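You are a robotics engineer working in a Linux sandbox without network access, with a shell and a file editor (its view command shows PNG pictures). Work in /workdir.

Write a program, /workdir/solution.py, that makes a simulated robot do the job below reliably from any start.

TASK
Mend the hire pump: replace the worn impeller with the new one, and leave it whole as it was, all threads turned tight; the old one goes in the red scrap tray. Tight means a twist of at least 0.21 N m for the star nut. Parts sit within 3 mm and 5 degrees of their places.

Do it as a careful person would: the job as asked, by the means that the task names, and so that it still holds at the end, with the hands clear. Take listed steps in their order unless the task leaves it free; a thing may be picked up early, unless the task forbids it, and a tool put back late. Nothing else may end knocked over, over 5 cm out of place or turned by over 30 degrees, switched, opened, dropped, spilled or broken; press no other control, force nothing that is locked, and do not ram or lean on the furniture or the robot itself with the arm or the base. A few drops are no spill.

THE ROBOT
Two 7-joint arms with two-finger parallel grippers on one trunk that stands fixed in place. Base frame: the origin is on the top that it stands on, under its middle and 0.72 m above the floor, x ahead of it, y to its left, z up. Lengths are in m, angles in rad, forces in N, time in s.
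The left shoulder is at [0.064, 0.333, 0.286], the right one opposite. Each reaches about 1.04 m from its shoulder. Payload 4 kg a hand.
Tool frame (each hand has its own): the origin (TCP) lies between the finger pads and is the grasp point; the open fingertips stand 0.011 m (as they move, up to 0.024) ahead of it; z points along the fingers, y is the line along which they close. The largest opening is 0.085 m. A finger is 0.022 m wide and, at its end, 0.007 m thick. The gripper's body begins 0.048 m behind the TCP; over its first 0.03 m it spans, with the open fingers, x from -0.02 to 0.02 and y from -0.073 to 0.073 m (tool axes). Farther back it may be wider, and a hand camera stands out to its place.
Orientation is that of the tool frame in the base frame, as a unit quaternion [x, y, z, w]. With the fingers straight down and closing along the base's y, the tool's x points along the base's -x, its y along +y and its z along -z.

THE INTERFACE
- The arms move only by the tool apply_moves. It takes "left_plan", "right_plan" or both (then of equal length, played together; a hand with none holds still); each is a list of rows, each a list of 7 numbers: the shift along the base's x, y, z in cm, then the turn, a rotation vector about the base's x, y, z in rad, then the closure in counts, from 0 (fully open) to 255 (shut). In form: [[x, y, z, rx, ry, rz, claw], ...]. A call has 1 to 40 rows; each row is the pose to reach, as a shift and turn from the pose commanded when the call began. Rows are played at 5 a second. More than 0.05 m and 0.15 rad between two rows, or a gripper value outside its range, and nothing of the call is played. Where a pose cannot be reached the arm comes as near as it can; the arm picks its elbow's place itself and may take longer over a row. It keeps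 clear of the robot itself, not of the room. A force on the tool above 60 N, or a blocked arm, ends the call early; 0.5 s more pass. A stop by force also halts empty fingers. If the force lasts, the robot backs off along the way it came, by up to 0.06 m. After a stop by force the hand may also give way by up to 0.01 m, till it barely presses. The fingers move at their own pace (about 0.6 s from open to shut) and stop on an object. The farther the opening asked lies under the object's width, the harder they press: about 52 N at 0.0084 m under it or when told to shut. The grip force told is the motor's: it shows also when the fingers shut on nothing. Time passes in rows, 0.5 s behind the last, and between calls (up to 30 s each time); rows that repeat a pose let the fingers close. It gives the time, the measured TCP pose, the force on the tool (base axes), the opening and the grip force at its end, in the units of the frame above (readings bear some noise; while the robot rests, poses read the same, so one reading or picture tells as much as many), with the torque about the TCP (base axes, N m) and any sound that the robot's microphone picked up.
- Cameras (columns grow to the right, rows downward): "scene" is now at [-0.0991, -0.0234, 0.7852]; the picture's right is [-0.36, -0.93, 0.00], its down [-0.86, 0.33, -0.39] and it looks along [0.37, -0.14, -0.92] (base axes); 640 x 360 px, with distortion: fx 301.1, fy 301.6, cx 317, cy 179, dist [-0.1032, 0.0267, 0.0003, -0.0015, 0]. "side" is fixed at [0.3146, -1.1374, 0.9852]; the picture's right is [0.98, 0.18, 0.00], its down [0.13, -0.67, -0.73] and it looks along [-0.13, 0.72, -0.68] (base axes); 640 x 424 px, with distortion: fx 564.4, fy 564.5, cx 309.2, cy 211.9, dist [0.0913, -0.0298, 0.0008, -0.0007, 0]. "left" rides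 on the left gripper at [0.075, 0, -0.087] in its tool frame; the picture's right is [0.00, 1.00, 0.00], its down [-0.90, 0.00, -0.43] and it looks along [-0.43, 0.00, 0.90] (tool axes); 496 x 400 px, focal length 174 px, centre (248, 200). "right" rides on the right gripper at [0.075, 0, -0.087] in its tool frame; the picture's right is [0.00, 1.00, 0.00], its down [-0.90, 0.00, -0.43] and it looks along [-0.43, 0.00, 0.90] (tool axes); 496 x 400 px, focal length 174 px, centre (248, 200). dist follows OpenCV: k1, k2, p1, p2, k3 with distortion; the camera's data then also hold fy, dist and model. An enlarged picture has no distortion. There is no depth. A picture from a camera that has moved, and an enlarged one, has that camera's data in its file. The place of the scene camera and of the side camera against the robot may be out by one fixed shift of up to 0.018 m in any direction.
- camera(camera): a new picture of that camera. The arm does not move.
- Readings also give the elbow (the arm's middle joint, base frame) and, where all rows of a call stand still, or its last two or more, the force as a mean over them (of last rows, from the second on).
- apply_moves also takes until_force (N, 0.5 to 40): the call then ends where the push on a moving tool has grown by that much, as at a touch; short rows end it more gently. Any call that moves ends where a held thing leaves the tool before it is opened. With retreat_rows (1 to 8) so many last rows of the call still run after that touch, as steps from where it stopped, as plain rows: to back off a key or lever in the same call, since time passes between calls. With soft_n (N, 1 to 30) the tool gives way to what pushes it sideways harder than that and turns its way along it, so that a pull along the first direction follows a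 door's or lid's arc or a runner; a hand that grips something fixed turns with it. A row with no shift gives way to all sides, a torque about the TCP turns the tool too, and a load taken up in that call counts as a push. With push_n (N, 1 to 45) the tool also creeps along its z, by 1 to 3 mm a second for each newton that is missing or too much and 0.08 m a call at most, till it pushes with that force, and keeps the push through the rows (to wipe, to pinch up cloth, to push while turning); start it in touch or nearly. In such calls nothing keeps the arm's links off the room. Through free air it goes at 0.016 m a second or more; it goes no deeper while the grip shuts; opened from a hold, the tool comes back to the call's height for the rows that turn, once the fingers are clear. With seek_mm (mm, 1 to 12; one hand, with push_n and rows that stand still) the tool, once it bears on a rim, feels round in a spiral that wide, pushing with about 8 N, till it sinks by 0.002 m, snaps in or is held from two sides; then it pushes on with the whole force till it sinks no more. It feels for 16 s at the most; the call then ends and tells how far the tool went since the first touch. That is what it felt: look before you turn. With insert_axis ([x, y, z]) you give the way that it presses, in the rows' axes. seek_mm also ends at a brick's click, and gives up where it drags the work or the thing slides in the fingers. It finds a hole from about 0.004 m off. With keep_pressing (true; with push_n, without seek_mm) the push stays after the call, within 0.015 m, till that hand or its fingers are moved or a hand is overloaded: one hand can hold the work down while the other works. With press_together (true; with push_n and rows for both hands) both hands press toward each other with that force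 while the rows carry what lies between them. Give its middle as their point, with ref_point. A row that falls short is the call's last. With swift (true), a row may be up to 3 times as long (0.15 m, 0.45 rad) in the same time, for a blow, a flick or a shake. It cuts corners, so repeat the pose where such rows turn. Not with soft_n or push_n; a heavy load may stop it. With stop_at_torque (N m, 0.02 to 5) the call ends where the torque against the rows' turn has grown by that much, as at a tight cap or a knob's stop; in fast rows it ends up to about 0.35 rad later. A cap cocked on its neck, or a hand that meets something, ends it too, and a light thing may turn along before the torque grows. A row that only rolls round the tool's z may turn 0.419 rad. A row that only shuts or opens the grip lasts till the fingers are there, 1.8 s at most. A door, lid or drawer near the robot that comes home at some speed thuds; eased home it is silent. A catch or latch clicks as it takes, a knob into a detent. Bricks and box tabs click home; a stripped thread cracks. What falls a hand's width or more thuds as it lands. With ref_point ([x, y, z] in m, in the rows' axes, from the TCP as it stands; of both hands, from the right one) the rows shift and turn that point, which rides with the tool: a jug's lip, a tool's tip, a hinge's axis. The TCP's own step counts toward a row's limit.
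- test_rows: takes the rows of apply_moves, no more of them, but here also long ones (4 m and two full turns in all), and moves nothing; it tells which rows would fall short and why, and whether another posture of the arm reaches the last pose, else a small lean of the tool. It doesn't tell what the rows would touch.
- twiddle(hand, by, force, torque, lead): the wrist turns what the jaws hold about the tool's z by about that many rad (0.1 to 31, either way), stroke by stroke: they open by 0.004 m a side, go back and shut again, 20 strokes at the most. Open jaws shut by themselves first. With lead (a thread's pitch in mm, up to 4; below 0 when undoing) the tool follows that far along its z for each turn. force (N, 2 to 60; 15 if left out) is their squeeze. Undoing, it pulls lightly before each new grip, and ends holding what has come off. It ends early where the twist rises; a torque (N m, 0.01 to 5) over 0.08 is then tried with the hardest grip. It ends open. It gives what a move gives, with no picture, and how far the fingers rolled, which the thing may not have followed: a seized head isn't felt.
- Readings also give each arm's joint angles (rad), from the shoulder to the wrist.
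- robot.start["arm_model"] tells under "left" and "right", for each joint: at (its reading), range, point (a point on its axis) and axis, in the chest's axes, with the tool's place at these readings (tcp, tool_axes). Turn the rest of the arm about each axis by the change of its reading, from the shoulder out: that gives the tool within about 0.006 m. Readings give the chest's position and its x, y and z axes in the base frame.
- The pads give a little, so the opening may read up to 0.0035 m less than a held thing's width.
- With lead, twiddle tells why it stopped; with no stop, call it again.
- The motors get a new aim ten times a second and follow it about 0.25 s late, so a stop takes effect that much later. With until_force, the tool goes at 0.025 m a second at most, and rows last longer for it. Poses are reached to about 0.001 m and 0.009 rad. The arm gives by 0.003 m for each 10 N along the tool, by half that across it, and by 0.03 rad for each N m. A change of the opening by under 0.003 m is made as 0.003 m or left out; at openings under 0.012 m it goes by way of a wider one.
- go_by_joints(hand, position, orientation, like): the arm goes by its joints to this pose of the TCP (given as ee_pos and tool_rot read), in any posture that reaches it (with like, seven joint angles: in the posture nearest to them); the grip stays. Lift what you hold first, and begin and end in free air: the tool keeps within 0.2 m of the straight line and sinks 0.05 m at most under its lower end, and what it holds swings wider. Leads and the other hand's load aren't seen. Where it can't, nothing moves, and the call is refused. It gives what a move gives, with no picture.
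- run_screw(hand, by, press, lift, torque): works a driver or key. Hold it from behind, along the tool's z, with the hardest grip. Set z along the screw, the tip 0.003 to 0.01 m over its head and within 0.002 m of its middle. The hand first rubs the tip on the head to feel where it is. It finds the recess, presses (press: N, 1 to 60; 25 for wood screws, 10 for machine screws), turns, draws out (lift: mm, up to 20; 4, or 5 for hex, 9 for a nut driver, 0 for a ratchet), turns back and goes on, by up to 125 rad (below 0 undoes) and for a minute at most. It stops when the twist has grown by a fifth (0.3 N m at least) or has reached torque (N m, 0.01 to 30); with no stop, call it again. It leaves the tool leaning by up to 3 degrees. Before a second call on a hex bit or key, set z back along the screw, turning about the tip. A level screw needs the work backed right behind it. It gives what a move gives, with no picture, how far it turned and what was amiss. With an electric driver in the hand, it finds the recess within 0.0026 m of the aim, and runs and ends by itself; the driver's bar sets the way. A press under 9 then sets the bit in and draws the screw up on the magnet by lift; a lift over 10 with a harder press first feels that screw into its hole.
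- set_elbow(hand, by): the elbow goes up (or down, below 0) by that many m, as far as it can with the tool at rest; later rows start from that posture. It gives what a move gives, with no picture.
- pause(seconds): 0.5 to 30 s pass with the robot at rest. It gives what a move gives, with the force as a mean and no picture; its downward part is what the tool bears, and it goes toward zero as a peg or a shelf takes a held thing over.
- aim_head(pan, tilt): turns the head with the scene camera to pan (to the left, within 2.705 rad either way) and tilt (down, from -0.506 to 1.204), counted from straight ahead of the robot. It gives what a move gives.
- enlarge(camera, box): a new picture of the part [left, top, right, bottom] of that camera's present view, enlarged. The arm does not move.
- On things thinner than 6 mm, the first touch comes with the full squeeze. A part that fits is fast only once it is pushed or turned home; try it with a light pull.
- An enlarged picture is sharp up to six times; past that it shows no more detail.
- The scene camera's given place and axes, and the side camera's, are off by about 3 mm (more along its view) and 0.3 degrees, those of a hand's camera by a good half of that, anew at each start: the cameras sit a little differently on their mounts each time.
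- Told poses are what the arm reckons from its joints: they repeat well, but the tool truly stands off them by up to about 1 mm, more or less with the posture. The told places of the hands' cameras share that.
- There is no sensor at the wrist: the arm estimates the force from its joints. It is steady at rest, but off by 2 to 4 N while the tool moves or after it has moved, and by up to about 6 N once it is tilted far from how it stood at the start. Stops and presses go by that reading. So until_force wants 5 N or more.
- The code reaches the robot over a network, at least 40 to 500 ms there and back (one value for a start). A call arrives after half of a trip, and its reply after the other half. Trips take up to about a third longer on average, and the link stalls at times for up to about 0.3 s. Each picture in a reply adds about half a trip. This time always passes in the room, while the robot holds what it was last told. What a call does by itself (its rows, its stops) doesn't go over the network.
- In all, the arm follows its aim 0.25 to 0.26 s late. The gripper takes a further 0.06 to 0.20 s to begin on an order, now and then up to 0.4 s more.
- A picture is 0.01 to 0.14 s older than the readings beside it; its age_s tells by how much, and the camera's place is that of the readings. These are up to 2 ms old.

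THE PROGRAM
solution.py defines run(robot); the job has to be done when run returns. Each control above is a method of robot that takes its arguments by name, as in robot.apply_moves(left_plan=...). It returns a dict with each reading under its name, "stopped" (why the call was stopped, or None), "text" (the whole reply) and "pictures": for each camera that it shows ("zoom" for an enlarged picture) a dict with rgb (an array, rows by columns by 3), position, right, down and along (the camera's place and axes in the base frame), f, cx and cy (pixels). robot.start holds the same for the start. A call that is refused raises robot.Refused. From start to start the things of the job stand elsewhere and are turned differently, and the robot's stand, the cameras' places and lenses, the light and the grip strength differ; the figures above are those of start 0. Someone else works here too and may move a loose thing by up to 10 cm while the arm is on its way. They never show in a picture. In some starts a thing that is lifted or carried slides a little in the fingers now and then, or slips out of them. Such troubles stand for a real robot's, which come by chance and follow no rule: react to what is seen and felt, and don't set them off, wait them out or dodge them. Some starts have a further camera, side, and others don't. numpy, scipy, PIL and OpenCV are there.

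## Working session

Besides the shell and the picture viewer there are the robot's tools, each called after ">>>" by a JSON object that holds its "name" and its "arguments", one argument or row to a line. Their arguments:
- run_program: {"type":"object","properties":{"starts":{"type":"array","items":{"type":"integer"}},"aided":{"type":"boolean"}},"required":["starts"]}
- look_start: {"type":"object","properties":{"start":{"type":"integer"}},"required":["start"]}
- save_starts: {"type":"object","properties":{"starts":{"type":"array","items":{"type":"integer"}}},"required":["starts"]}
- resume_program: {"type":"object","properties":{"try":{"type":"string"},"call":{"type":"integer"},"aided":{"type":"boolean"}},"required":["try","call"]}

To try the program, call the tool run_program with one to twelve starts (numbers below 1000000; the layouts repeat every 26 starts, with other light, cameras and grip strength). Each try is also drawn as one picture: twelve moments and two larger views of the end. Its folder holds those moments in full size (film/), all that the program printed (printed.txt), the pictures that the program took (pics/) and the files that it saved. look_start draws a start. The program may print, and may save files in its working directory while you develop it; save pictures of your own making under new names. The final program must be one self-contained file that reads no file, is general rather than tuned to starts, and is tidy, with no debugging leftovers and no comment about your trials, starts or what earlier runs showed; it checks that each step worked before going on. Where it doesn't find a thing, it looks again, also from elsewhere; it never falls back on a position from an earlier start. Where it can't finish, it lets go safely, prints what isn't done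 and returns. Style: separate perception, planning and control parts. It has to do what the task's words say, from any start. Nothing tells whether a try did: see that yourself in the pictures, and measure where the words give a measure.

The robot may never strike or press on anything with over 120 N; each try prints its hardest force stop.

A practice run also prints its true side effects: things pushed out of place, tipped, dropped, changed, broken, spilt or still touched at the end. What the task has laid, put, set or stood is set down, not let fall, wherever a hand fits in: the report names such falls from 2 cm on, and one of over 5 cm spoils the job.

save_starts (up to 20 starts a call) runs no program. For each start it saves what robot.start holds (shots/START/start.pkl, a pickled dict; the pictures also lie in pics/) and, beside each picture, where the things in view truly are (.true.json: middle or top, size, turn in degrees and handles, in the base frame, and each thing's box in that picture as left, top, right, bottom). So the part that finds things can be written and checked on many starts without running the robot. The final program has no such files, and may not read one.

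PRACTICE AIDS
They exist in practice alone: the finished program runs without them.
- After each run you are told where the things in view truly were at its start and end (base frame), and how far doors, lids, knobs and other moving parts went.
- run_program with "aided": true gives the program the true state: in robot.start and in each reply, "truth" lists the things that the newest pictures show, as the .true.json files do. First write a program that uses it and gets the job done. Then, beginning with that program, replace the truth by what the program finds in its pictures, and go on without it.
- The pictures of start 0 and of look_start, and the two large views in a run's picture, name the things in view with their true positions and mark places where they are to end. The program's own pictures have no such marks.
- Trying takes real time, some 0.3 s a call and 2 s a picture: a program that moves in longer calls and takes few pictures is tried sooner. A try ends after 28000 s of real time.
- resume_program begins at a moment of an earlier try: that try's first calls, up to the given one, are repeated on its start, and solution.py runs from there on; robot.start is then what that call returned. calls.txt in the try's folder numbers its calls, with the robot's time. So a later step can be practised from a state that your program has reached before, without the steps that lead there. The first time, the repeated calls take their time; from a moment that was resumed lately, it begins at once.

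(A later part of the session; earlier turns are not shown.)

```bash
cd /workdir && cat src/b_perception.py
```

```text
# ================================================================ perception

def hand_boxes(opening):
    """The gripper as boxes (low corner, high corner) in its tool frame."""
    half = opening / 2
    fingers = [((-0.013, half - 0.001, -0.03), (0.013, half + 0.014, 0.026)),
               ((-0.021, half - 0.003, -0.09), (0.021, 0.08, -0.012))]
    mirrored = [((low[0], -high[1], low[2]), (high[0], -low[1], high[2])) for low, high in fingers]
    return np.array(fingers + mirrored + [((-0.023, -0.05, -0.09), (0.023, 0.05, -0.046))])


class View:
    """A picture with its camera; for a hand's camera also the tool's pose and opening."""

    def __init__(self, picture, tool=None, opening=0.0, correction=np.zeros(6)):
        self.rgb = np.asarray(picture["rgb"])
        self.told = camera_pose(picture)
        self.focal = np.array([picture["f"], picture.get("fy", picture["f"])])
        self.centre = np.array([picture["cx"], picture["cy"]])
        self.distortion = picture.get("dist")
        self.tool, self.opening = tool, opening
        self.correct(correction)
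        self.tone = cv2.GaussianBlur(np.sqrt(self.rgb.astype(np.float32) / 255), (0, 0), 0.7)

    def correct(self, correction):
        self.correction, self.camera = correction, self.told @ Pose().nudged(correction)

    def within(self, frame):
        """The same view with its poses given in another frame."""
        view, to_frame = copy(self), frame.inverse()
        view.told, view.camera, view.tool = to_frame @ self.told, to_frame @ self.camera, to_frame @ self.tool
        return view

    def project(self, points):
        local = (np.asarray(points) - self.camera.p) @ self.camera.R
        flat = np.clip(local[..., :2] / np.maximum(local[..., 2:], 1e-3), -5, 5)
        if self.distortion is not None:
            k1, k2, p1, p2, k3 = self.distortion
            x, y = flat[..., 0], flat[..., 1]
            r2 = x * x + y * y
            scale = 1 + r2 * (k1 + r2 * (k2 + r2 * k3))
            bent = np.stack([x * scale + 2 * p1 * x * y + p2 * (r2 + 2 * x * x),
                             y * scale + p1 * (r2 + 2 * y * y) + 2 * p2 * x * y], -1)
            flat = np.where(r2[..., None] < 3, bent, 5)
        return np.where(local[..., 2:] > 1e-3, flat * self.focal + self.centre - PIXEL_ORIGIN, -1e3)

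    def pixel_size(self, point):
        return max((point - self.camera.p) @ self.camera.R[:, 2], 0.02) / self.focal[0]

    def shows(self, points):
        """Whether points fall inside the picture and clear of the camera's own gripper."""
        pixels = self.project(points)
        seen = np.all((pixels > 2) & (pixels < np.array(self.rgb.shape[1::-1]) - 3), -1)
        if self.tool is not None:
            to_tool = self.tool.inverse()
            eye = to_tool.apply(self.camera.p)
            ray = to_tool.apply(points) - eye
            ray = np.where(np.abs(ray) < 1e-9, 1e-9, ray)
            for low, high in hand_boxes(self.opening):
                a, b = (low - eye) / ray, (high - eye) / ray
                seen &= np.minimum(a, b).max(-1) >= np.minimum(np.maximum(a, b).min(-1), 1)
        return seen

    @staticmethod
    def sample(image, pixels, border=cv2.BORDER_REPLICATE):
        pixels = pixels.astype(np.float32)
        return cv2.remap(image, pixels[..., 0], pixels[..., 1], cv2.INTER_LINEAR, borderMode=border)

    @cached_property
    def hues(self):
        """Log ratios of red to green and of green to blue, and brightness, with the cast seen on wood taken out."""
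        red, green, blue = np.log(cv2.GaussianBlur(self.tone, (0, 0), 0.7) + 1e-3).transpose(2, 0, 1)
        hues, cast = np.stack([red - green, green - blue], -1), np.zeros(2)
        for width in (0.07, 0.04):
            wood = (np.abs(hues - WOOD_HUE - cast).max(-1) < width) & (green > np.log(0.6))
            if wood.mean() > 0.03:
                cast = np.clip(np.median(hues[wood], 0) - WOOD_HUE, -0.055, 0.055)
        return np.dstack([hues - cast, self.tone.max(-1)])

    def mask(self, colour):
        return has_colour(self.hues, colour).astype(np.float32)

    def share(self, colour, points, of_seen=False):
        """The share of the points, or of those in view, that show a colour."""
        seen = self.shows(points)
        coloured = has_colour(self.sample(self.hues, self.project(points)[None])[0], colour)
        return np.sum(seen & coloured) / (max(seen.sum(), 8) if of_seen else len(points))


PIXEL_ORIGIN = 0.5
WOOD_HUE = np.array([0.096, 0.129])
COLOURS = {  # ranges of View.hues; a second one is for shade or glare
    "wood": [((0.06, 0.145), (0.075, 0.23), (0.55, 1.1))],
    "floor": [((0.0, 0.16), (0.23, 3.0), (0.55, 1.1))],
    "red": [((0.24, 3.0), (-0.2, 0.17), (0.45, 1.1)), ((0.5, 3.0), (-0.3, 0.5), (0.35, 1.1))],
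    "blue": [((-3.0, -0.03), (-3.0, -0.12), (0.3, 1.1))],
    "brass": [((0.02, 0.45), (0.24, 3.0), (0.3, 1.1)), ((-0.08, 0.06), (-0.06, 3.0), (0.97, 1.1))],
    "rust": [((0.04, 0.32), (-0.03, 0.24), (0.3, 0.78))],
    "black": [((-0.09, 0.07), (-0.16, 0.05), (0.0, 0.66))],
    "grey": [((-0.08, 0.055), (-0.15, 0.05), (0.52, 1.1))],
}


def has_colour(hues, colour):
    return np.any([np.all((hues > low) & (hues < high), -1) for low, high in map(np.transpose, COLOURS[colour])], 0)


def camera_pose(picture):
    axes = np.column_stack([picture["right"], picture["down"], picture["along"]])
    return Pose(picture["position"], turn(turn_vector(axes)))


class EdgeProfiles:
    """The edges found across a shape's visible rims in one view."""
    SAMPLES = 41

    def __init__(self, shape, pose, view, reach):
        self.view = view
        keep = shape.visible_from(pose.inverse().apply(view.camera.p)) & view.shows(pose.apply(shape.points))
        self.local = shape.points[keep]
        self.count = len(self.local)
        if not self.count:
            return
        points = pose.apply(self.local)
        self.pixels = view.project(points)
        along = unit(view.project(points + 1e-4 * shape.tangents[keep] @ pose.R.T) - self.pixels)
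        self.across = along[:, ::-1] * (1, -1)
        self.scale = view.pixel_size(pose.p + shape.height / 2 * pose.R[:, 2])
        self.span = max(reach / self.scale, 3.0)
        self.offsets = np.linspace(-self.span, self.span, max(self.SAMPLES, 2 * int(self.span * 1.5) + 1))
        line = self.pixels[:, None] + self.offsets[:, None] * self.across[:, None]
        step = sum(view.sample(view.tone, line + 0.7 * self.across[:, None] + side * along[:, None])
                   - view.sample(view.tone, line - 0.7 * self.across[:, None] + side * along[:, None])
                   for side in (-1.0, 0.0, 1.0))
        step = np.linalg.norm(step, axis=-1) if shape.colour is None else np.abs(step @ shape.colour)
        slope = ndimage.gaussian_filter1d(step / 3, 1.0, axis=1)
        crest = np.zeros(slope.shape, bool)
        crest[:, 1:-1] = (slope[:, 1:-1] >= slope[:, :-2]) & (slope[:, 1:-1] > slope[:, 2:])
        self.edges = crest * slope ** 2 / (slope ** 2 + EDGE_CONTRAST ** 2)

    def moved(self, pose):
        """How far, in pixels, each point has gone across its rim at another pose."""
        return ((self.view.project(pose.apply(self.local)) - self.pixels) * self.across).sum(-1)

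    def score(self, shifts, blur):
        """Agreement with the edges for each row of shifts."""
        pitch = self.offsets[1] - self.offsets[0]
        sigma = max(blur / self.scale, 0.6) / pitch
        soft = np.minimum(ndimage.gaussian_filter1d(self.edges, sigma, axis=1, mode="constant") * sigma * 2.5, 1)
        index = np.clip(np.rint((shifts + self.span) / pitch).astype(int), 0, len(self.offsets) - 1)
        return soft[np.arange(self.count), index].sum(-1)

    def nearest(self, blur):
        """Offset and weight of the likeliest edge of each point."""
        weights = self.edges * np.exp(-0.5 * (self.offsets / max(blur / self.scale, 0.8)) ** 2)
        return self.offsets[weights.argmax(1)], weights.max(1)


EDGE_CONTRAST = 0.025
SEARCH_CLOUD = np.random.default_rng(0).uniform(-1, 1, (1200, 6))


def pose_slopes(profiles, pose):
    return np.stack([profiles.moved(pose.nudged(1e-5 * axis)) for axis in np.eye(6)], -1) / 1e-5


def search(shape, views, pose, spread, trials=1200):
    """The pose in a box of half-widths `spread` that agrees best with the edges, and that agreement."""
    reach = max(spread[:3].max(), shape.radius * spread[3:].max())
    found = [profiles for profiles in (EdgeProfiles(shape, pose, view, 1.6 * reach) for view in views) if profiles.count]
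    if not found:
        return pose, 0.0
    slopes = [pose_slopes(profiles, pose) for profiles in found]
    best = np.zeros(6)
    for size in (1.0, 0.4):
        changes = np.vstack([best, best + size * spread * SEARCH_CLOUD[:trials]])
        scores = sum(profiles.score(changes @ slope.T, max(size * reach / 6, 0.0003))
                     for profiles, slope in zip(found, slopes))
        best = changes[scores.argmax()]
    return pose.nudged(best), scores.max() / sum(profiles.count for profiles in found)


def align(shape, views, pose, spread):
    while max(spread[:3].max(), shape.radius * spread[3:].max()) > 0.0007:
        pose, spread = search(shape, views, pose, spread)[0], 0.45 * spread
    return pose


def refine(shape, views, pose, prior, spread, mount_spread=np.zeros(6)):
    """Least-squares fit to the nearest edges. Returns the pose, the camera correction and the support.

    `spread` is how far the pose may be from `prior`; with `mount_spread` the views' common
    camera correction is solved for too. The support is the share of rim points that lie on an edge.
    """
    spread, correction, support = np.concatenate([spread, mount_spread]), views[0].correction, 0.0
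    free = spread > 0
    for blur in (0.001, 0.0007, 0.0005, 0.0004, 0.0003, 0.0003):
        rows, targets, shares = [], [], []
        for view in views:
            profiles = EdgeProfiles(shape, pose, view, 3 * blur)
            if profiles.count < 12:
                continue
            offsets, weights = profiles.nearest(blur)
            slopes = pose_slopes(profiles, pose)
            lever = turn_cross(pose.p - view.camera.p)
            to_pose = -np.block([[view.told.R, -lever @ view.told.R], [np.zeros((3, 3)), view.told.R]])
            gain = np.sqrt(weights * 60 / max(profiles.count, 60)) / max(0.0002 / profiles.scale, 0.35)
            rows.append(gain[:, None] * np.hstack([slopes, slopes @ to_pose])[:, free])
            targets.append(gain * offsets)
            shares.append(weights.mean())
        if not rows:
            return pose, correction, 0.0
        drift = np.concatenate([pose.p - prior.p, turn_vector(pose.R @ prior.R.T), correction])
        rows.append(np.diag(1 / spread[free]))
        targets.append(-drift[free] / spread[free])
        change = np.zeros(12)
        change[free] = np.linalg.lstsq(np.vstack(rows), np.concatenate(targets), rcond=None)[0]
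        pose, correction, support = pose.nudged(change[:6]), correction + change[6:], np.mean(shares)
        if free[6:].any():
            for view in views:
                view.correct(correction)
    return pose, correction, support


def turn_cross(vector):
    return np.cross(np.eye(3), vector)


def fit(shape, views, guess, shift, spin=0.0, tip=(0.0, 0.0)):
    """The pose near a guess at which the shape's rims lie on the views' edges, and its support.

    It may be up to `shift` (x, y, z) away, spun about its axis by up to `spin` and tipped by up to `tip` (x, y).
    """
    spread = np.array([*shift, *tip, spin])
    pose = align(shape, views, guess, spread * (1, 1, 1, 1, 1, 0))
    if spin:
        step = min(0.005 / shape.radius, 0.13)
        near = np.minimum(spread, (0.003, 0.003, 0.003, 0, 0, 0.7 * step))
        angles = np.linspace(-spin, spin, 2 * int(spin / step) + 3)
        pose, _ = max((search(shape, views, pose @ Pose.level(0, 0, 0, angle), near, 400) for angle in angles),
                      key=lambda result: result[1])
        pose = align(shape, views, pose, np.minimum(spread, [0.0015] * 3 + [0.0015 / shape.radius] * 3))
    pose, _, support = refine(shape, views, pose, guess, spread)
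    return pose, support


class TopView:
    """A view redrawn as if seen from above, true to scale for what lies at height z."""

    def __init__(self, view, centre, half, z, cell):
        steps = np.arange(-half, half + cell / 2, cell)
        self.points = np.stack(np.meshgrid(centre[0] + steps, centre[1] + steps, [z], indexing="ij"), -1)[:, :, 0]
        self.view, self.cell = view, cell
        self.pixels = view.project(self.points)
        self.seen = view.shows(self.points)

    def mask(self, colour):
        return self.view.sample(self.view.mask(colour), self.pixels) * self.seen

    def grid(self, radius):
        size = int(radius / self.cell) + 3
        return np.mgrid[-size:size + 1, -size:size + 1] * self.cell

    @staticmethod
    def mean_under(image, kernel):
        return cv2.filter2D(image.astype(np.float32), -1, kernel / np.abs(kernel).sum(), borderType=cv2.BORDER_CONSTANT)

    def share(self, colour, outer, inner=0.0):
        """For each cell, the share of a disc or ring round it that has the colour."""
        radial = np.hypot(*self.grid(outer))
        return self.mean_under(self.mask(colour), 1.0 * ((radial <= outer) & (radial >= inner)))

    def ring_score(self, radius):
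        """For each cell, how much of a circle round it runs along edges."""
        dx, dy = np.gradient(cv2.GaussianBlur(self.view.sample(self.view.tone, self.pixels), (0, 0), 0.8), axis=(0, 1))
        gain = self.seen / ((dx * dx + dy * dy).sum(-1) + (0.6 * EDGE_CONTRAST) ** 2)
        x, y = self.grid(radius)
        ring, angle = np.exp(-0.5 * ((np.hypot(x, y) - radius) / self.cell) ** 2), 2 * np.arctan2(y, x)
        return 2 / np.pi * (self.mean_under(gain * (dx * dx - dy * dy).sum(-1), ring * np.cos(angle))
                            + self.mean_under(gain * (2 * dx * dy).sum(-1), ring * np.sin(angle)))

    def peaks(self, score, least, count):
        """The places of the best local maxima of a score, best first."""
        crest = (score == ndimage.maximum_filter(score, int(0.025 / self.cell))) & (score > least)
        return self.points[crest][np.argsort(-score[crest])[:count]]


def circle(radius, z, count=24, x=0.0):
    angle = np.linspace(0, 2 * np.pi, count, endpoint=False)
    return np.stack([x + radius * np.cos(angle), radius * np.sin(angle), np.full(count, z)], -1)


def facing_outlet(pump, views):
    """The pump's pose, turned if need be so that its y axis points along the grey outlet pipe."""
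    pipe = [(x, y, 0.13) for x, y in product((-0.007, 0, 0.007), np.linspace(0.08, 0.11, 6))]
    return max(pump, pump.turned_about(pump.p, np.pi), key=lambda pose: sum(view.share("grey", pose.apply(pipe)) for view in views))


def find_pump(view):
    """The pump's rough pose in a far view: a black disc between two red nuts, on a blue foot."""
    top = TopView(view, (0.2, 0.0), 0.8, 0.145, 0.003)
    best, best_score = None, 0.1
    for x, y, _ in top.peaks(top.share("black", 0.06) * (0.2 + top.ring_score(FLANGE_RADIUS)), 0.15, 12):
        poses = [Pose.level(x, y, 0, yaw) for yaw in np.arange(0, np.pi, 0.04)]
        red = [min(view.share("red", pose.apply(np.vstack([circle(r, 0.16, 10, side) for r in (0.005, 0.012)])))
                   for side in (-STUD_X, STUD_X)) for pose in poses]
        red = ndimage.gaussian_filter1d(red, 1.5, mode="wrap")
        pose = poses[red.argmax()]
        score = red.max() * min(1.0, 4 * view.share("blue", pose.apply(circle(0.08, 0.008, 48))))
        if score > best_score:
            best, best_score = facing_outlet(pose, [view]), score
    return best


def find_tray(views, near, reach):
    """The tray's pose: the place within reach of another where a red rectangle of its size stands on bare wood."""
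    best, best_score = None, 0.35
    for view in views:
        top = TopView(view, near, reach + 0.12, TRAY_RIM - 0.005, 0.004)
        red, wood = top.mask("red"), top.mask("wood") * (1 - top.mask("rust"))
        within = np.linalg.norm((top.points - near)[..., :2], axis=-1) < reach
        x, y = top.grid(0.14)
        for yaw in np.arange(0, np.pi, np.pi / 24):
            beyond = np.maximum(np.abs(x * np.cos(yaw) + y * np.sin(yaw)) - TRAY_HALF[0],
                                np.abs(y * np.cos(yaw) - x * np.sin(yaw)) - TRAY_HALF[1])
            score = within * (top.mean_under(red - 3 * wood, 1.0 * (beyond < 0))
                              - top.mean_under(red, 1.0 * ((beyond > 0) & (beyond < 0.02))))
            if score.max() > best_score:
                best_score = score.max()
                best = Pose.level(*top.points.reshape(-1, 3)[score.argmax()][:2], 0, yaw)
    return best


def shows_colour(kind, views, pose):
    """Whether some view has a part's colour all over its widest face."""
    radius, height = kind.disc
    rings = [pose.apply(circle(share * radius, height)) for share in (0.55, 0.8)]
    return max(min(view.share(kind.colour, ring, of_seen=True) for ring in rings) for view in views) > 0.4


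def measure(kind, views, guess, shift, spin=0.0, tip=(0.0, 0.0)):
    """A part's pose near a guess, or None where the views do not show it there."""
    pose, support = fit(kind.shape, views, guess, shift, min(spin, kind.period / 2), tip)
    least = 0.27 if kind is NUT and len(views) > 1 else 0.38
    return pose if support > least and shows_colour(kind, views, pose) else None


def measure_held(kind, view, grip):
    """The pose of a part that was taken with a grip and may have slid between the pads, or None."""
    expected = view.tool @ grip.inverse()
    across = Pose.level(0, 0, 0, np.arctan2(grip.R[1, 1], grip.R[0, 1]))
    pose = measure(kind, [view.within(expected @ across)], across.inverse(), (0.001, 0.005, 0.003),
                   np.pi if kind is NUT else 0.2, (0.1, 0.01))
    if pose is None:
        return None
    pose = across @ pose
    return expected @ (pose if kind.has_ears else pose @ Pose.level(0, 0, 0, -pose.yaw))


def patches(kind, view, near, reach):
    """Places level with another and within reach of it, where the view has a patch of a part's colour and size."""
    radius = kind.disc[0]
    top = TopView(view, near, reach + 2 * radius, near[2], np.clip(view.pixel_size(near), reach / 200, radius / 5))
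    score = top.share(kind.colour, 0.8 * radius) - 1.7 * top.share(kind.colour, 1.6 * radius + 0.015, 1.6 * radius)
    return [place for place in top.peaks(score, 0.35, 12) if np.linalg.norm(place - near) < reach]


def patch_centre(kind, views, near):
    """The point near a place at which the views agree on a patch of a part's colour."""
    steps = np.linspace(-1, 1, 31) * (0.02 + kind.disc[0] / 2)
    grid = near + np.stack(np.meshgrid(steps, steps, steps), -1).reshape(len(steps), -1, 3)
    score = sum(view.sample(cv2.GaussianBlur(view.mask(kind.colour), (0, 0), 0.5 * kind.disc[0] / view.pixel_size(near)),
                            view.project(grid), cv2.BORDER_CONSTANT) for view in views)
    return grid.reshape(-1, 3)[score.argmax()]


ATTITUDES = [turn(azimuth * UP) @ turn((tilt, 0, 0)) for tilt in np.linspace(0, np.pi, 9)
             for azimuth in np.linspace(0, 2 * np.pi, max(int(14 * np.sin(tilt)), 1), endpoint=False)]


def evidence(shape, views, pose):
    """By how many more of a shape's rim points lie on edges than would by chance; less if it does not rest on the bench."""
    found = [EdgeProfiles(shape, pose, view, 0.001) for view in views]
    lowest = pose.apply(shape.points)[:, 2].min()
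    weight = np.interp(lowest, (-0.005, -0.003, 0.003, 0.005), (0.0, 1.0, 1.0, 0.5))
    return weight * sum((profiles.nearest(0.0003)[1] - 0.15).sum() for profiles in found if profiles.count)


def measure_loose(kind, views, near):
    """The pose of a part that lies level or any way up near a place, from views of several sides, or None."""
    centre, slack = patch_centre(kind, views, near), 0.002 + 0.12 * kind.disc[0]
    guesses = [Pose(centre, attitude) @ Pose((0, 0, -kind.middle)) for attitude in ATTITUDES]
    rough = sorted((search(kind.shape, views, guess, np.repeat((slack, 0.15), 3), 600) for guess in guesses), key=lambda hit: -hit[1])
    poses = [measure(kind, views, Pose(near - kind.middle * UP), (0.02, 0.02, 0), np.pi)]
    for guess in guesses[:1] + [guess for guess, _ in rough[:7]]:
        pose = measure(kind, [view.within(guess) for view in views], Pose(), [slack] * 3, np.pi, (0.12, 0.12))
        poses.append(pose and guess @ pose)
    scores = [evidence(kind.shape, views, pose) if pose else 0 for pose in poses]
    return poses[np.argmax(scores)] if max(scores) > 0 else None


def locate(kind, view, near, reach):
    """The poses of the parts of a kind that stand upright on the bench, within reach of a place."""
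    radius, height = kind.disc
    cell = np.clip(view.pixel_size(near), reach / 200, radius / 5)
    top = TopView(view, near, reach + 1.6 * radius, height, cell)
    score = top.share(kind.colour, 0.85 * radius) * (0.3 + top.ring_score(radius))
    score *= np.minimum(top.share("wood", 1.5 * radius + 0.02, 1.5 * radius) / 0.4, 1)
    found = [measure(kind, [view], Pose.level(x, y, 0), (2 * cell + 0.002, 2 * cell + 0.002, 0), np.pi)
             for x, y, _ in top.peaks(score, 0.15, 4)]
    return [pose for pose in found if pose is not None]


class Bench:
    """Where the bench top is bare, and which space over it may be taken by things unknown."""
    CELL, LOW, HIGH = 0.01, np.array([-0.6, -0.9, 0.0]), np.array([0.9, 0.9, 0.28])

    def __init__(self, views, known, pump):
        axes = [np.arange(low, high + 1e-6, self.CELL) for low, high in zip(self.LOW, self.HIGH)]
        points = np.stack(np.meshgrid(*axes, indexing="ij"), -1)
        self.points = points[:, :, 0]
        bare, hollow = np.zeros(points.shape[:2], bool), np.zeros(points.shape[:3], bool)
        for view in views:
            pixels = view.project(points)
            wood = cv2.morphologyEx(view.mask("wood"), cv2.MORPH_OPEN, np.ones((3, 3)))
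            background = cv2.erode(cv2.morphologyEx(wood + view.mask("floor"), cv2.MORPH_CLOSE, np.ones((2, 2))), np.ones((5, 5)))
            bare |= view.sample(wood, pixels[:, :, 0], cv2.BORDER_CONSTANT) > 0.5
            hollow |= view.sample(background, pixels.reshape(len(pixels), -1, 2), cv2.BORDER_CONSTANT).reshape(hollow.shape) > 0.5
        explained = np.min([block.gap(self.points) for block in known], 0) < 0.02
        self.bare = self.top_round(pump, bare | explained)
        self.room = (ndimage.distance_transform_edt(self.bare) - ndimage.distance_transform_edt(~self.bare) - 0.5) * self.CELL
        self.inland = self.depth_in_hull(self.bare)
        self.taken = self.grow(hollow, explained)
        self.clearance = (ndimage.distance_transform_edt(~self.taken) - 0.5) * self.CELL
        self.heights = ndimage.maximum_filter((self.taken * axes[2]).max(-1), 7)

    def top_round(self, pump, bare):
        """The connected bare area round the pump, with knots and stains filled in."""
        holes, _ = ndimage.label(~bare)
        bare = bare | (np.bincount(holes.ravel()) <= 9)[holes]
        areas, _ = ndimage.label(ndimage.binary_opening(bare, iterations=2))
        return areas == areas[tuple(np.rint((pump.p - self.LOW)[:2] / self.CELL).astype(int))]

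    def depth_in_hull(self, area):
        """How far each cell lies inside the convex hull of an area."""
        hull = cv2.fillConvexPoly(np.zeros(area.shape, np.uint8), cv2.convexHull(np.argwhere(area)[:, ::-1].astype(np.int32)), 1)
        return ndimage.distance_transform_edt(hull) * self.CELL

    def grow(self, hollow, explained):
        """Space that no view looked through and that rises, upright or leaning, from a covered patch of the top."""
        covered = (self.inland > 2.1 * self.CELL) & ~explained & ~(self.bare & hollow[:, :, 0])
        taken = np.zeros(hollow.shape, bool)
        layer = ndimage.binary_opening(covered, np.ones((2, 2))) & ~ndimage.binary_erosion(self.bare, iterations=2)
        for level in range(hollow.shape[2]):
            taken[:, :, level] = layer = layer & ~hollow[:, :, level] & ~explained
            if level % 3:
                layer = ndimage.binary_dilation(layer, np.ones((3, 3)) if level % 3 == 1 else None)
        return taken

    def lookup(self, grid, points):
        index = np.moveaxis((points - self.LOW)[..., :grid.ndim], -1, 0) / self.CELL
        return ndimage.map_coordinates(grid, index, order=1, mode="nearest")

    def room_at(self, points):
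        """How far the top is bare round each point; below zero, how far off the bare top it is."""
        return self.lookup(self.room, points)

    def brink(self, points):
        """From 0 to 1, how close each point is to the bench's edge."""
        return np.clip(1 - self.lookup(self.inland, points) / 0.2, 0, 1)

    def hurdle(self, start, points):
        """The greatest height of the unknown things between a place and each of the points."""
        return self.lookup(self.heights, np.linspace(start, points, 20)).max(0)

    def distance(self, points):
        """How far each point is from space that may be taken."""
        return np.hypot(np.maximum(self.lookup(self.clearance, points), 0), np.maximum(points[..., 2] - self.HIGH[2], 0))


MOUNT_SPREAD = np.array([0.0015, 0.0015, 0.002, 0.0008, 0.0008, 0.0008])


def calibrate(views, rough):
    """From close views all round the whole pump: its pose and the camera's correction.

    Returns None if the views do not bear the pump out.
    """
    places = [fit(PUMP_LID, [view], rough, (0.025, 0.025, 0.005))[0].p for view in views]
    system = [np.hstack([np.eye(3)[:, :2], -view.told.R]) for view in views] + [0.2 * np.eye(5)[2:]]
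    solution = np.linalg.lstsq(np.vstack(system), np.concatenate(places + [np.zeros(3)]), rcond=None)[0]
    for view in views:
        view.correct(np.array([*solution[2:], 0, 0, 0]))
    pump = Pose.level(solution[0], solution[1], 0, rough.yaw)
    pump, correction, support = refine(PUMP_LID, views, pump, pump, (0.01, 0.01, 0, 0, 0, 0), MOUNT_SPREAD)
    nuts, supports = zip(*(fit(NUT_SHAPE, views, pump @ Pose((x, 0, 0.143)), (0.008, 0.008, 0), np.pi / 6)
                           for x in (-STUD_X, STUD_X)))
    span = nuts[1].p - nuts[0].p
    if min(support, *supports) < 0.3 or abs(np.linalg.norm(span) - 2 * STUD_X) > 0.002:
        return None
    return Pose.level(*pump.p, np.arctan2(span[1], span[0])), correction
```

```bash
cd /workdir && cat src/c_planning.py
```

```text
# ================================================================== planning

HOVER = 0.06
FULL_OPENING = 0.0853
PAD_REACH = 0.017  # from the TCP to where the shut fingers' tips bear
YAWS = np.arange(12) * np.pi / 6
LEANS = (0.0, -0.1, 0.1, -0.2, 0.2, -0.3, 0.3, -0.45, 0.45, 0.6)
LEAN_RANGE = (-1.1, 0.63)
NUT_TUMBLES = ((0.55, 0.018), (-1.02, 0.019), (np.pi / 2, 0.0175), (-np.pi / 2, 0.0175),  # lean, height of the pads
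               (2.12, 0.008), (-2.59, 0.0095), (np.pi, 0.013))


class Setback(Exception):
    """A step did not work out; it may be tried again."""


class NoWay(Setback):
    """No plan was found for the next move."""


def heading(tool):
    """The compass direction of the tool's x axis, on which its camera sits."""
    return Pose(R=tool.R @ FINGERS_DOWN).yaw + np.pi


def lean_of(tool):
    return np.arctan2(-tool.R[..., 2, 0], -tool.R[..., 2, 2])


def tool_pose(place, direction, lean=0.0):
    """Fingers down at a place, the camera toward a direction, the wrist leaning toward the camera."""
    return Pose(place, turn((direction + np.pi) * UP) @ FINGERS_DOWN @ turn((0, -lean, 0)))


def grips(kind, at_pump=True):
    """The tool's poses in a part's frame in which it can hold the part.

    At the pump a nut is held upright, and a part with ears so that the camera sees both of them.
    """
    holds = [(lean, kind.grip_height - PAD_REACH + 0.011 * abs(np.sin(lean))) for lean in LEANS]
    if kind is NUT:
        holds = holds[:1] if at_pump else holds + list(NUT_TUMBLES)
    directions = (np.pi / 2,) if not kind.has_ears else (np.pi / 2, -np.pi / 2) if at_pump else YAWS
    return [tool_pose((0, 0, z), direction, lean) @ Pose((0, 0, -PAD_REACH)) for (lean, z), direction in product(holds, directions)]


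def hand_spheres(opening, kind=None, grip=None):
    """The fingers, gripper, camera, wrist and any held part as spheres (x, y, z, radius) in the tool frame."""
    half = opening / 2
    side = [(0, half + 0.002, 0.012, 0.01), (0, half + 0.007, -0.012, 0.013), (0, half + 0.014, -0.04, 0.018),
            (0, 0.05, -0.07, 0.022), (0.08, 0.02, -0.1, 0.028)]
    middle = [(0, 0, -0.1, 0.04), (0, 0, -0.15, 0.046), (0, 0, -0.22, 0.052), (0, 0, -0.3, 0.06)]
    held = [(*point, 0) for point in grip.inverse().apply(kind.shape.points[::9])] if kind else []
    return np.array([(x, sign * y, z, radius) for x, y, z, radius in side for sign in (1, -1)] + middle + held)


def crowding(room):
    """The cost of having only so much room."""
    return np.where(room > 0.005, 0.02 / np.clip(room, 0.005, 0.05), np.inf)


class Reach:
    """Where one arm can hold its tool, and how it gets from pose to pose."""
    UPPER_ARM, FOREARM, HAND, NEAREST, FARTHEST = 0.4208, 0.3145, 0.3095, 0.255, 0.722
    BEND_LIMIT, ROLL_LIMIT, SWING_OUT, SWING_IN = 2.0, 2.75, 2.6, 1.65

    def __init__(self, shoulder):
        self.shoulder, self.side = np.array(shoulder, float), np.sign(shoulder[1])

    def wrist(self, tool):
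        return tool.p - self.HAND * tool.R[..., 2]

    def swing(self, point):
        return np.arctan2(point[..., 1] - self.shoulder[1], point[..., 0] - self.shoulder[0])

    def place(self, swing, radial, z):
        return np.array([*(self.shoulder[:2] + radial * np.array([np.cos(swing), np.sin(swing)])), z])

    def perch(self, swing):
        """A place high over everything, at which the upper arm stands upright."""
        return self.place(swing, 0.31, self.shoulder[2] + 0.15)

    def roll(self, tool):
        """The tool's turn about the vertical from where its camera points away from the arm's base."""
        return wrap(heading(tool) - self.swing(self.wrist(tool)))

    def bend(self, tool):
        """The angle between forearm and tool, with the elbow up."""
        span = self.wrist(tool) - self.shoulder
        length, along = np.linalg.norm(span, axis=-1, keepdims=True), unit(span)
        cosine = np.clip((length ** 2 + self.FOREARM ** 2 - self.UPPER_ARM ** 2) / (2 * length * self.FOREARM), -1, 1)
        forearm = cosine * along - np.sqrt(1 - cosine ** 2) * unit(UP - along * along[..., 2:])
        return np.arccos(np.clip((forearm * tool.R[..., 2]).sum(-1), -1, 1))

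    def slack(self, tool):
        """How far a pose is from the arm's limits, in m; angles count by a lever."""
        wrist = self.wrist(tool)
        span, radial = (np.linalg.norm((wrist - self.shoulder)[..., :axes], axis=-1) for axes in (3, 2))
        outward = self.swing(wrist) * self.side
        return np.min([span - self.NEAREST, self.FARTHEST - span, radial - 0.2, 0.15 * (self.BEND_LIMIT - self.bend(tool)),
                       0.1 * (self.ROLL_LIMIT - abs(self.roll(tool))), 0.1 * (self.SWING_OUT - outward),
                       0.3 * (self.SWING_IN + outward)], 0)

    def strain(self, points):
        """How far the worst of some points lies outside the ring in which the arm works easily."""
        return max(abs(np.linalg.norm((points - self.shoulder)[:, :2], axis=1) - 0.455).max() - 0.2, 0)

    def carried(self, tool, place):
        """The tool at another place, with the wrist left as it is."""
        return Pose(place, turn((self.swing(place) - self.swing(tool.p)) * UP) @ tool.R)

    def leg(self, start, goal, stride, step):
        """Poses from start to goal: straight, but bent round the base, and never winding the wrist past its end."""
        spin = (self.swing(self.wrist(goal)) - self.swing(self.wrist(start))) + (self.roll(goal) - self.roll(start))
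        tip = turn_vector(turn(-spin * UP) @ goal.R @ start.R.T)
        share = np.linspace(0, 1, 101)
        turns = turn(np.outer(share, spin * UP)) @ turn(np.outer(share, tip)) @ start.R
        places = start.p + np.outer(share, goal.p - start.p)
        outward = (places - self.HAND * turns[:, :, 2] - self.shoulder)[:, :2]
        radial = np.linalg.norm(outward, axis=1)
        least = np.minimum(radial[0] + share * (radial[-1] - radial[0]), 0.38)
        places[:, :2] += unit(outward) * np.maximum(least - radial, 0)[:, None]
        cost = np.maximum(np.linalg.norm(np.diff(places, axis=0), axis=1) / stride,
                          np.hypot(spin, np.linalg.norm(tip)) / 100 / step)
        cost = np.concatenate([[0], np.cumsum(cost + 1e-9)])
        marks = np.interp(np.linspace(0, cost[-1], int(np.ceil(cost[-1])) + 1)[1:], cost, share)
        return Pose(np.transpose([np.interp(marks, share, column) for column in places.T]),
                    turn(np.outer(marks, spin * UP)) @ turn(np.outer(marks, tip)) @ start.R)

    def route(self, corners, stride, step=0.135):
        """Poses through some corners, the first left out, at most a stride and a step of turn apart."""
        return [pose for start, goal in zip(corners, corners[1:]) for pose in self.leg(start, goal, stride, step)]


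@dataclass(eq=False)
class Part:
    """One of the pump's parts: where it was last known to be, and its place in the pump."""
    kind: Kind
    pose: Pose
    home: Pose
    where: str  # "pump", "loose", "hand" or "lost"
    shunned: list = field(default_factory=list)  # spots on the bench that did not serve for it

    def is_home_at(self, pose):
        twist, rise = wrap(pose.yaw - self.home.yaw, np.pi) * self.kind.has_ears, pose.p[2] - self.home.p[2]
        return pose.tilt < 0.12 and apart(pose, self.home) < 0.004 and abs(twist) < 0.08 and -0.003 < rise < 0.009


class Site:
    """What is known to stand where."""
    MAST_FOOT = Block(Pose((0.02, 0, 0)), (0.025, 0), 0.05, 0.12)
    MAST = [Rod((0.0, 0, 0.1), (-0.13, 0, 0.75), 0.04), Rod((-0.12, -0.04, 0.78), (-0.12, 0.04, 0.78), 0.07)]

    def __init__(self, shoulders):
        self.robot = [self.MAST_FOOT] + [Block(Pose((x, y, 0)), (0, 0), 0.05, z + 0.05) for x, y, z in shoulders]
        self.idle_arm, self.parts, self.to_park = [], [], []
        self.pump = self.tray = self.bench = None

    def blocks(self, but=()):
        blocks = self.robot + (pump_blocks(self.pump) if self.pump else []) + (tray_blocks(self.tray) if self.tray else [])
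        standing = [part for part in self.parts if part not in but and part.where != "hand"]
        return blocks + [block for part in standing for block in part.kind.blocks(part.pose)]

    def distance(self, points, but=()):
        """How far each point is from everything that stands on the bench."""
        distances = [obstacle.distance(points) for obstacle in self.blocks(but) + self.MAST + self.idle_arm]
        return np.min(distances + [self.bench.distance(points) if self.bench else points[..., 2] - Bench.HIGH[2]], 0)

    def clearance(self, tools, spheres, but=(), bench_top=True):
        """For each pose of the tool, how far the spheres on it keep from everything."""
        points = tools.apply(spheres[:, :3])
        return (np.minimum(self.distance(points, but), points[..., 2] if bench_top else np.inf) - spheres[:, 3]).min(-1)

    def room(self, points, but=()):
        """How far the bench is free round each point."""
        return np.min([self.bench.room_at(points)] + [block.gap(points) for block in self.blocks(but)], 0)

    def could_be(self, part, place):
        """Whether a place is one that a part may have come to, and not taken by its like."""
        taken = any(other is not part and other.kind is part.kind and other.where != "lost" and apart(other.pose, Pose(place)) < 0.025
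                    for other in self.parts)
        solid = self.robot + tray_blocks(self.tray)[1:] if self.tray else self.robot
        on_bench = self.bench.room_at(place[None])[0] > (0.0 if part.kind is NUT else -0.06)
        return on_bench and not taken and all(block.gap(place) > 0.008 for block in solid)

    def note(self, part, pose):
        """Takes down where a part has been found, if it has."""
        if pose is None:
            part.where = "lost"
        elif part.is_home_at(pose):
            part.where, part.pose = "pump", part.home.raised(max(pose.p[2] - part.home.p[2], 0) * (part.kind is NUT))
        elif pose.tilt < 0.08 and abs(pose.p[2]) < 0.003:
            part.where, part.pose = "loose", pose.levelled(0)
        else:
            upright_x = 0 if part.kind.has_ears else np.arctan2(-pose.R[2, 0], pose.R[2, 1])
            part.where, part.pose = "loose", pose @ Pose.level(0, 0, 0, upright_x)


@dataclass
class Spots:
    """Poses in which a part could be parked, with the circles that it would cover, their room and their cost."""
    poses: Pose
    centres: np.ndarray
    radii: np.ndarray
    room: np.ndarray
    cost: np.ndarray

    def costs_beside(self, circles=(), lanes=()):
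        """The costs with some circles taken, and with some lanes over which other parts will be carried."""
        gaps = [(np.linalg.norm(self.centres - centre, axis=-1) - self.radii - radius).min(-1) for centre, radius in circles]
        overflown = sum(np.clip(0.5 - (lane.distance(self.poses.p) - self.radii[0]) / 0.06, 0, 1) for lane in lanes)
        return self.cost + crowding(np.min([self.room] + gaps, 0)) + 0.8 * overflown


class Planner:
    """Chooses grips, parking spots, viewpoints and paths for one arm."""
    RISES = (0, 0.03, 0.06, 0.1, 0.14, 0.19, 0.25)

    def __init__(self, site, reach):
        self.site, self.reach = site, reach

    # ---- grips and spots

    def reach_costs(self, tools):
        """The cost for the arm of each pose of the tool; the fingers have to close about level."""
        slack, lean = np.minimum(self.reach.slack(tools), self.reach.slack(tools.raised(HOVER))), lean_of(tools)
        askew = abs(tools.R[:, 2, 1])
        costs = 0.4 * crowding(slack + 0.005) + 0.05 * abs(self.reach.roll(tools)) + abs(lean) + 3 * lean ** 2 + 3 * askew
        return np.where((askew < 0.25) & (lean > LEAN_RANGE[0]) & (lean < LEAN_RANGE[1]), costs, np.inf)

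    def hold_costs(self, tools, part, costs):
        """Some costs of poses of the tool on a part, with the want of room for the hand added."""
        feasible, costs = np.isfinite(costs), costs.copy()
        if feasible.any():
            tools = tools[feasible]
            spheres = hand_spheres(part.kind.grip_width + 0.02)[4 if tools.p[0, 2] > part.kind.seat else 0:]
            rooms = [self.site.clearance(tools.raised(rise), spheres, [part], bench_top=False) for rise in (0, HOVER)]
            costs[feasible] += 0.6 * crowding(np.minimum(*rooms))
        return costs

    def best_hold(self, part, grip, poses):
        """Of some poses of a part, the one that is easiest with a grip, and its cost. Round parts may be spun."""
        poses = Pose.stack(poses).spun([0] if part.kind.has_ears else np.arange(24) * np.pi / 12)
        costs = self.hold_costs(poses @ grip, part, self.reach_costs(poses @ grip))
        return poses[costs.argmin()], costs.min()

    def snatches(self, nut):
        """The easiest few grips on a nut from any side, for one that lies where no proper grip will do."""
        middle = nut.pose.apply((NUT.middle - 0.002) * UP)
        tools = Pose.stack([tool_pose(middle, direction, lean) @ Pose(R=turn((aside, 0, 0))) @ Pose((0, 0, -PAD_REACH))
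                            for direction, lean, aside in product(YAWS, (0, -0.3, 0.3, -0.6, 0.55), (0, -0.24, 0.24))])
        return [nut.pose.inverse() @ tools[index] for index in self.hold_costs(tools, nut, self.reach_costs(tools)).argsort()[:4]]

    def picks(self, part, targets):
        """The ways to take a part so that it can be put at one of the targets, best first: its pose, grip, target."""
        ways, holds = [], grips(part.kind, part.where == "pump" or part.home in targets)
        if part.kind is NUT and part.shunned and abs(targets[0].tilt - part.pose.tilt) < 0.4 and part.home not in targets:
            holds += self.snatches(part)
        for grip in holds:
            source, here = self.best_hold(part, grip, [part.pose])
            if np.isfinite(here):
                target, there = self.best_hold(part, grip, targets)
                ways.append((here + there, source, grip, target))
        return [way[1:] for way in sorted(ways, key=lambda way: way[0]) if np.isfinite(way[0])]

    def exposure(self, points, part):
        """The harm if a part fell at each point: it may strike other things, and a nut may roll off the bench."""
        strike = np.clip(0.5 - (self.site.room(points, [part]) - part.kind.disc[0]) / 0.06, 0, 1)
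        return strike + 3 * self.site.bench.brink(points) * (part.kind is NUT)

    def spots(self, part, rest, holds):
        """Where on the bench a part could lie in a way of resting and be held by one of some grips, each with a cost."""
        site, (offsets, radii) = self.site, part.kind.footprint.T
        places = site.bench.points.reshape(-1, 3)[::2]
        places = places[(site.room(places, [part]) > radii[0] + 0.005) & (np.linalg.norm(places - site.pump.p, axis=1) < 0.6)]
        poses = Pose.every(places, YAWS)
        costs = np.array([cost + self.reach_costs(poses @ rest @ grip) for grip, cost in holds])
        tools = Pose.stack([poses @ rest @ grip for grip, _ in holds])[costs.argmin(0), np.arange(len(poses.p))]
        home = part.home.levelled(0).p
        exposure = self.exposure(np.linspace(home, places, 20), part)
        carry = (1.5 + 5 * exposure.mean(0)) * np.linalg.norm(places - home, axis=1) + 0.4 * exposure[-1]
        carry += 10 * site.bench.hurdle(home, places)
        cost = self.hold_costs(tools, part, costs.min(0)) + np.repeat(carry, len(YAWS))
        cost += sum(3 * np.exp(-(np.linalg.norm(poses.p - spot.p, axis=1) / 0.06) ** 2) for spot in part.shunned)
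        centres = poses.apply(np.outer(offsets, (1, 0, 0)))
        room = (site.room(centres, [part]) - radii).min(-1)
        best = np.argsort((cost + crowding(room)).reshape(-1, len(YAWS)), axis=1)[:, :4 if part.kind.has_ears or rest.tilt else 1]
        best = (best + len(YAWS) * np.arange(len(places))[:, None]).ravel()
        best = best[np.isfinite(cost[best] + crowding(room[best]))]
        return Spots(poses[best] @ rest, centres[best], radii, room[best], cost[best])

    def pump_holds(self, part):
        return [(grip, self.best_hold(part, grip, [part.home])[1]) for grip in grips(part.kind)]

    def handy_spots(self, part, rest):
        """A choice of good spots from which this arm could take a part to the pump, or tumble it toward upright."""
        holds = self.pump_holds(part)
        if rest.tilt:
            tumbles = [grip for grip in grips(part.kind, False) if abs(abs(lean_of(grip)) - rest.tilt + np.pi / 4) < 0.25]
            holds = [(Pose.level(0, 0, 0, spin) @ grip, 0.0) for grip, spin in product(tumbles, (0, np.pi))]
        spots = self.spots(part, rest, holds)
        order = np.argsort(spots.costs_beside())
        return [spots.poses[index] for index in order[:len(order) // 2 + 1:len(order) // 150 + 1]]

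    def parking(self, parts, grip):
        """A spot on the bench for each part, such that all of them fit; a part in the hand has its grip."""
        parts, pump = parts[::-1], self.site.pump.p
        waiting = [Rod(pump, part.pose.p, part.kind.disc[0]) for part in self.site.parts
                   if part.kind is NEW_IMPELLER and part.where == "loose"]
        options = [self.spots(part, Pose(), [(grip, 0.0)] if part.where == "hand" else self.pump_holds(part)) for part in parts]
        best, least = None, np.inf
        if all(len(spots.cost) for spots in options):
            order = np.argsort(options[0].costs_beside())
            for first in np.concatenate([order[:40], order[40::max(len(order) // 80, 1)]]):
                plan, circles, lanes, total = {}, [], list(waiting), 0.0
                for part, spots in zip(parts, options):
                    costs = spots.costs_beside(circles, lanes)
                    index = costs.argmin() if plan else first
                    plan[part], total = spots.poses[index], total + costs[index]
                    circles += zip(spots.centres[index], spots.radii)
                    lanes.append(Rod(part.home.levelled(0).p, plan[part].p, part.kind.disc[0]))
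                if total < least:
                    best, least = plan, total
        if best is None:
            raise NoWay("there is no room to put the parts down")
        return best

    def stroke(self, place, margin):
        """A wide, free and easy range of headings for the tool on a nut: the first and the last."""
        rolls = np.linspace(-2.4, 2.4, 49)
        tools = Pose.stack([tool_pose(place, self.reach.swing(place) + roll) for roll in rolls])
        free = self.site.clearance(tools, hand_spheres(0.042)[6:]) > margin
        runs, _ = ndimage.label(free)
        easiest = sorted(rolls[free & (runs == np.bincount(runs, free).argmax())], key=abs)[:37]
        if len(easiest) < 8:
            raise NoWay("there is no room to turn the nut")
        return self.reach.swing(place) + np.array([min(easiest), max(easiest)])

    # ---- places to look from

    def stance_costs(self, tools):
        return 0.4 * crowding(self.reach.slack(tools)) + crowding(self.site.clearance(tools, hand_spheres(FULL_OPENING)) - 0.015)

    def viewpoint(self, place, roll=0.0):
        """A free pose near a place from which the camera looks down, rolled about as asked."""
        shifts = [(x, y, z) for x, y in product(np.arange(-3, 4) * 0.07, repeat=2) for z in (0, 0.05, 0.1)]
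        tools = Pose.every(place + shifts, YAWS) @ tool_pose((0, 0, 0), 0)
        costs = self.stance_costs(tools) + 0.3 * abs(self.reach.roll(tools) - roll) + 10 * np.linalg.norm(tools.p - place, axis=1)
        if not np.isfinite(costs.min()):
            raise NoWay("there is no place to look from")
        return tools[costs.argmin()]

    def tour(self):
        """Places high over the bench, round the pump, that the hand can get to or near."""
        places = []
        for place in self.site.pump.apply(np.vstack([circle(0.27, 0.37, 8), (0, 0, 0.37)])):
            with suppress(NoWay):
                nearest = self.viewpoint(place).p
                if all(np.linalg.norm(nearest - other) > 0.12 for other in places):
                    places.append(nearest)
        return sorted(places, key=lambda place: -self.reach.swing(place) * self.reach.side)

    def lookouts(self, part, place, eye):
        """Poses from which the camera, at `eye` on the tool, sees a part at a place from side after side."""
        size = 1 + 4 * part.kind.shape.radius
        sights = [eye + scale * size * np.array([ahead, aside, 0.17])
                  for scale, ahead, aside in product((1, 1.3, 1.7), (-0.015, 0.03), (-0.15, -0.07, 0, 0.07, 0.15))]
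        tools = Pose.stack([tool_pose(place, direction) @ Pose(-sight) for sight, direction in product(sights, YAWS)])
        rays = tools.apply(eye[None])[:, 0] - place
        gaps = self.site.distance(place + np.linspace(0.15, 0.9, 20)[:, None, None] * rays, [part]).min(0)
        costs = self.stance_costs(tools) + 0.1 * abs(self.reach.roll(tools)) + 3 * np.linalg.norm(rays, axis=1)
        costs += 250 * np.clip(0.015 - gaps, 0, 0.03) + 4 * abs(unit(rays)[:, 2] - 0.75) * (part.kind is NUT)
        while costs.min() < 12:
            best = costs.argmin()
            yield tools[best]
            costs = costs + 12 * np.exp(-(np.linalg.norm(unit(rays) - unit(rays[best]), axis=1) / 0.45) ** 2)

    def clear_above(self, tool):
        """The pose, raised as far as the open hand needs to be clear."""
        tools = Pose.stack([tool.raised(rise) for rise in np.arange(0, 0.1, 0.02)])
        return tools[np.minimum(self.site.clearance(tools, hand_spheres(FULL_OPENING)), 0.015).argmax()]

    # ---- paths

    def rolling(self, hub, start, goal):
        """The two middle corners of a way on which the wrist rolls high over a place or, with none, on the move."""
        if hub is None:
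            return start, goal
        hub = np.array([*hub[:2], max(start.p[2], goal.p[2])])
        return self.reach.carried(start, hub), self.reach.carried(goal, hub)

    def stepping(self, hub, like, start, goal):
        """The two middle corners of a way that is level but for a step over a place, made with the wrist as in a pose."""
        return [self.reach.carried(like, np.array([*hub[:2], end.p[2]])) for end in (start, goal)]

    def ways(self, start, goal, load):
        """Ways up, across and down, each as its sort and its six corners."""
        between = self.reach.place((self.reach.swing(start.p) + self.reach.swing(goal.p)) / 2, 0.45, 0)
        hubs = [None, start.p, goal.p, between] + ([self.site.pump.p] if self.site.pump else [])
        sorts = [(partial(self.rolling, hub), self.RISES) for hub in hubs]
        if load:
            hubs = self.site.pump.apply(np.vstack([circle(radius, 0, 20) for radius in (0.15, 0.19, 0.24)]))
            hubs = hubs[self.site.room(hubs, [load]) > load.kind.disc[0] + 0.01]
            hubs = sorted(hubs, key=lambda hub: apart(start, Pose(hub)) + apart(goal, Pose(hub)))[:14]
            sorts += [(partial(self.stepping, hub, like), self.RISES[:3]) for hub, like in product(hubs, (start, goal))]
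        for sort, (middle, rises) in enumerate(sorts):
            for first, last in product(map(start.raised, rises), map(goal.raised, rises)):
                yield sort, [start, first, *middle(first, last), last, goal]

    def efforts(self, ways, load):
        """The cost of each way by its length and, with a load, by how far and onto what that could fall."""
        places = np.array([[corner.p for corner in corners] for corners in ways])
        lengths = np.linalg.norm(np.diff(places, axis=1), axis=-1)
        weights = 1.0
        if load:
            points = np.linspace(places[:, :-1], places[:, 1:], 12)
            fall = np.clip((points[..., 2] - load.kind.grip_height) / 0.15, 0, 1.5)
            weights += (fall * (2 + 10 * self.exposure(points, load))).mean(0)
        return (lengths * weights + 0.05 * (lengths > 0.002)).sum(-1)

    def hazard(self, corners, spheres, but):
        """The cost of passing close to things on a way; it is endless if the way is blocked or out of reach."""
        route = Pose.stack([corners[0], *self.reach.route(corners, 0.02)])
        slack = self.reach.slack(route)
        if slack.min() < min(0, slack[0], slack[-1]) - 0.004:
            return np.inf
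        room = self.site.clearance(route, spheres, but)
        return 0.15 * (np.maximum(1 - room / 0.03, 0) ** 2).sum() if room.min() > min(0.003, room[0] - 0.002) else np.inf

    def paths(self, start, goal, spheres, but=(), load=None):
        """Free ways from start to goal as lists of corners: the best of each sort, best first."""
        sorts, ways = zip(*self.ways(start, goal, load))
        queue = sorted((cost, index, False) for index, cost in enumerate(self.efforts(ways, load)))
        offered = set()
        while queue and np.isfinite(queue[0][0]):
            cost, index, weighed = heappop(queue)
            corners = [corner for corner, after in zip(ways[index][1:], ways[index][2:])
                       if not (alike(corner, after) or alike(corner, start))] + [goal]
            if sorts[index] not in offered and weighed:
                offered.add(sorts[index])
                yield corners
            elif sorts[index] not in offered:
                heappush(queue, (cost + self.hazard([start, *corners], spheres, but), index, True))
```

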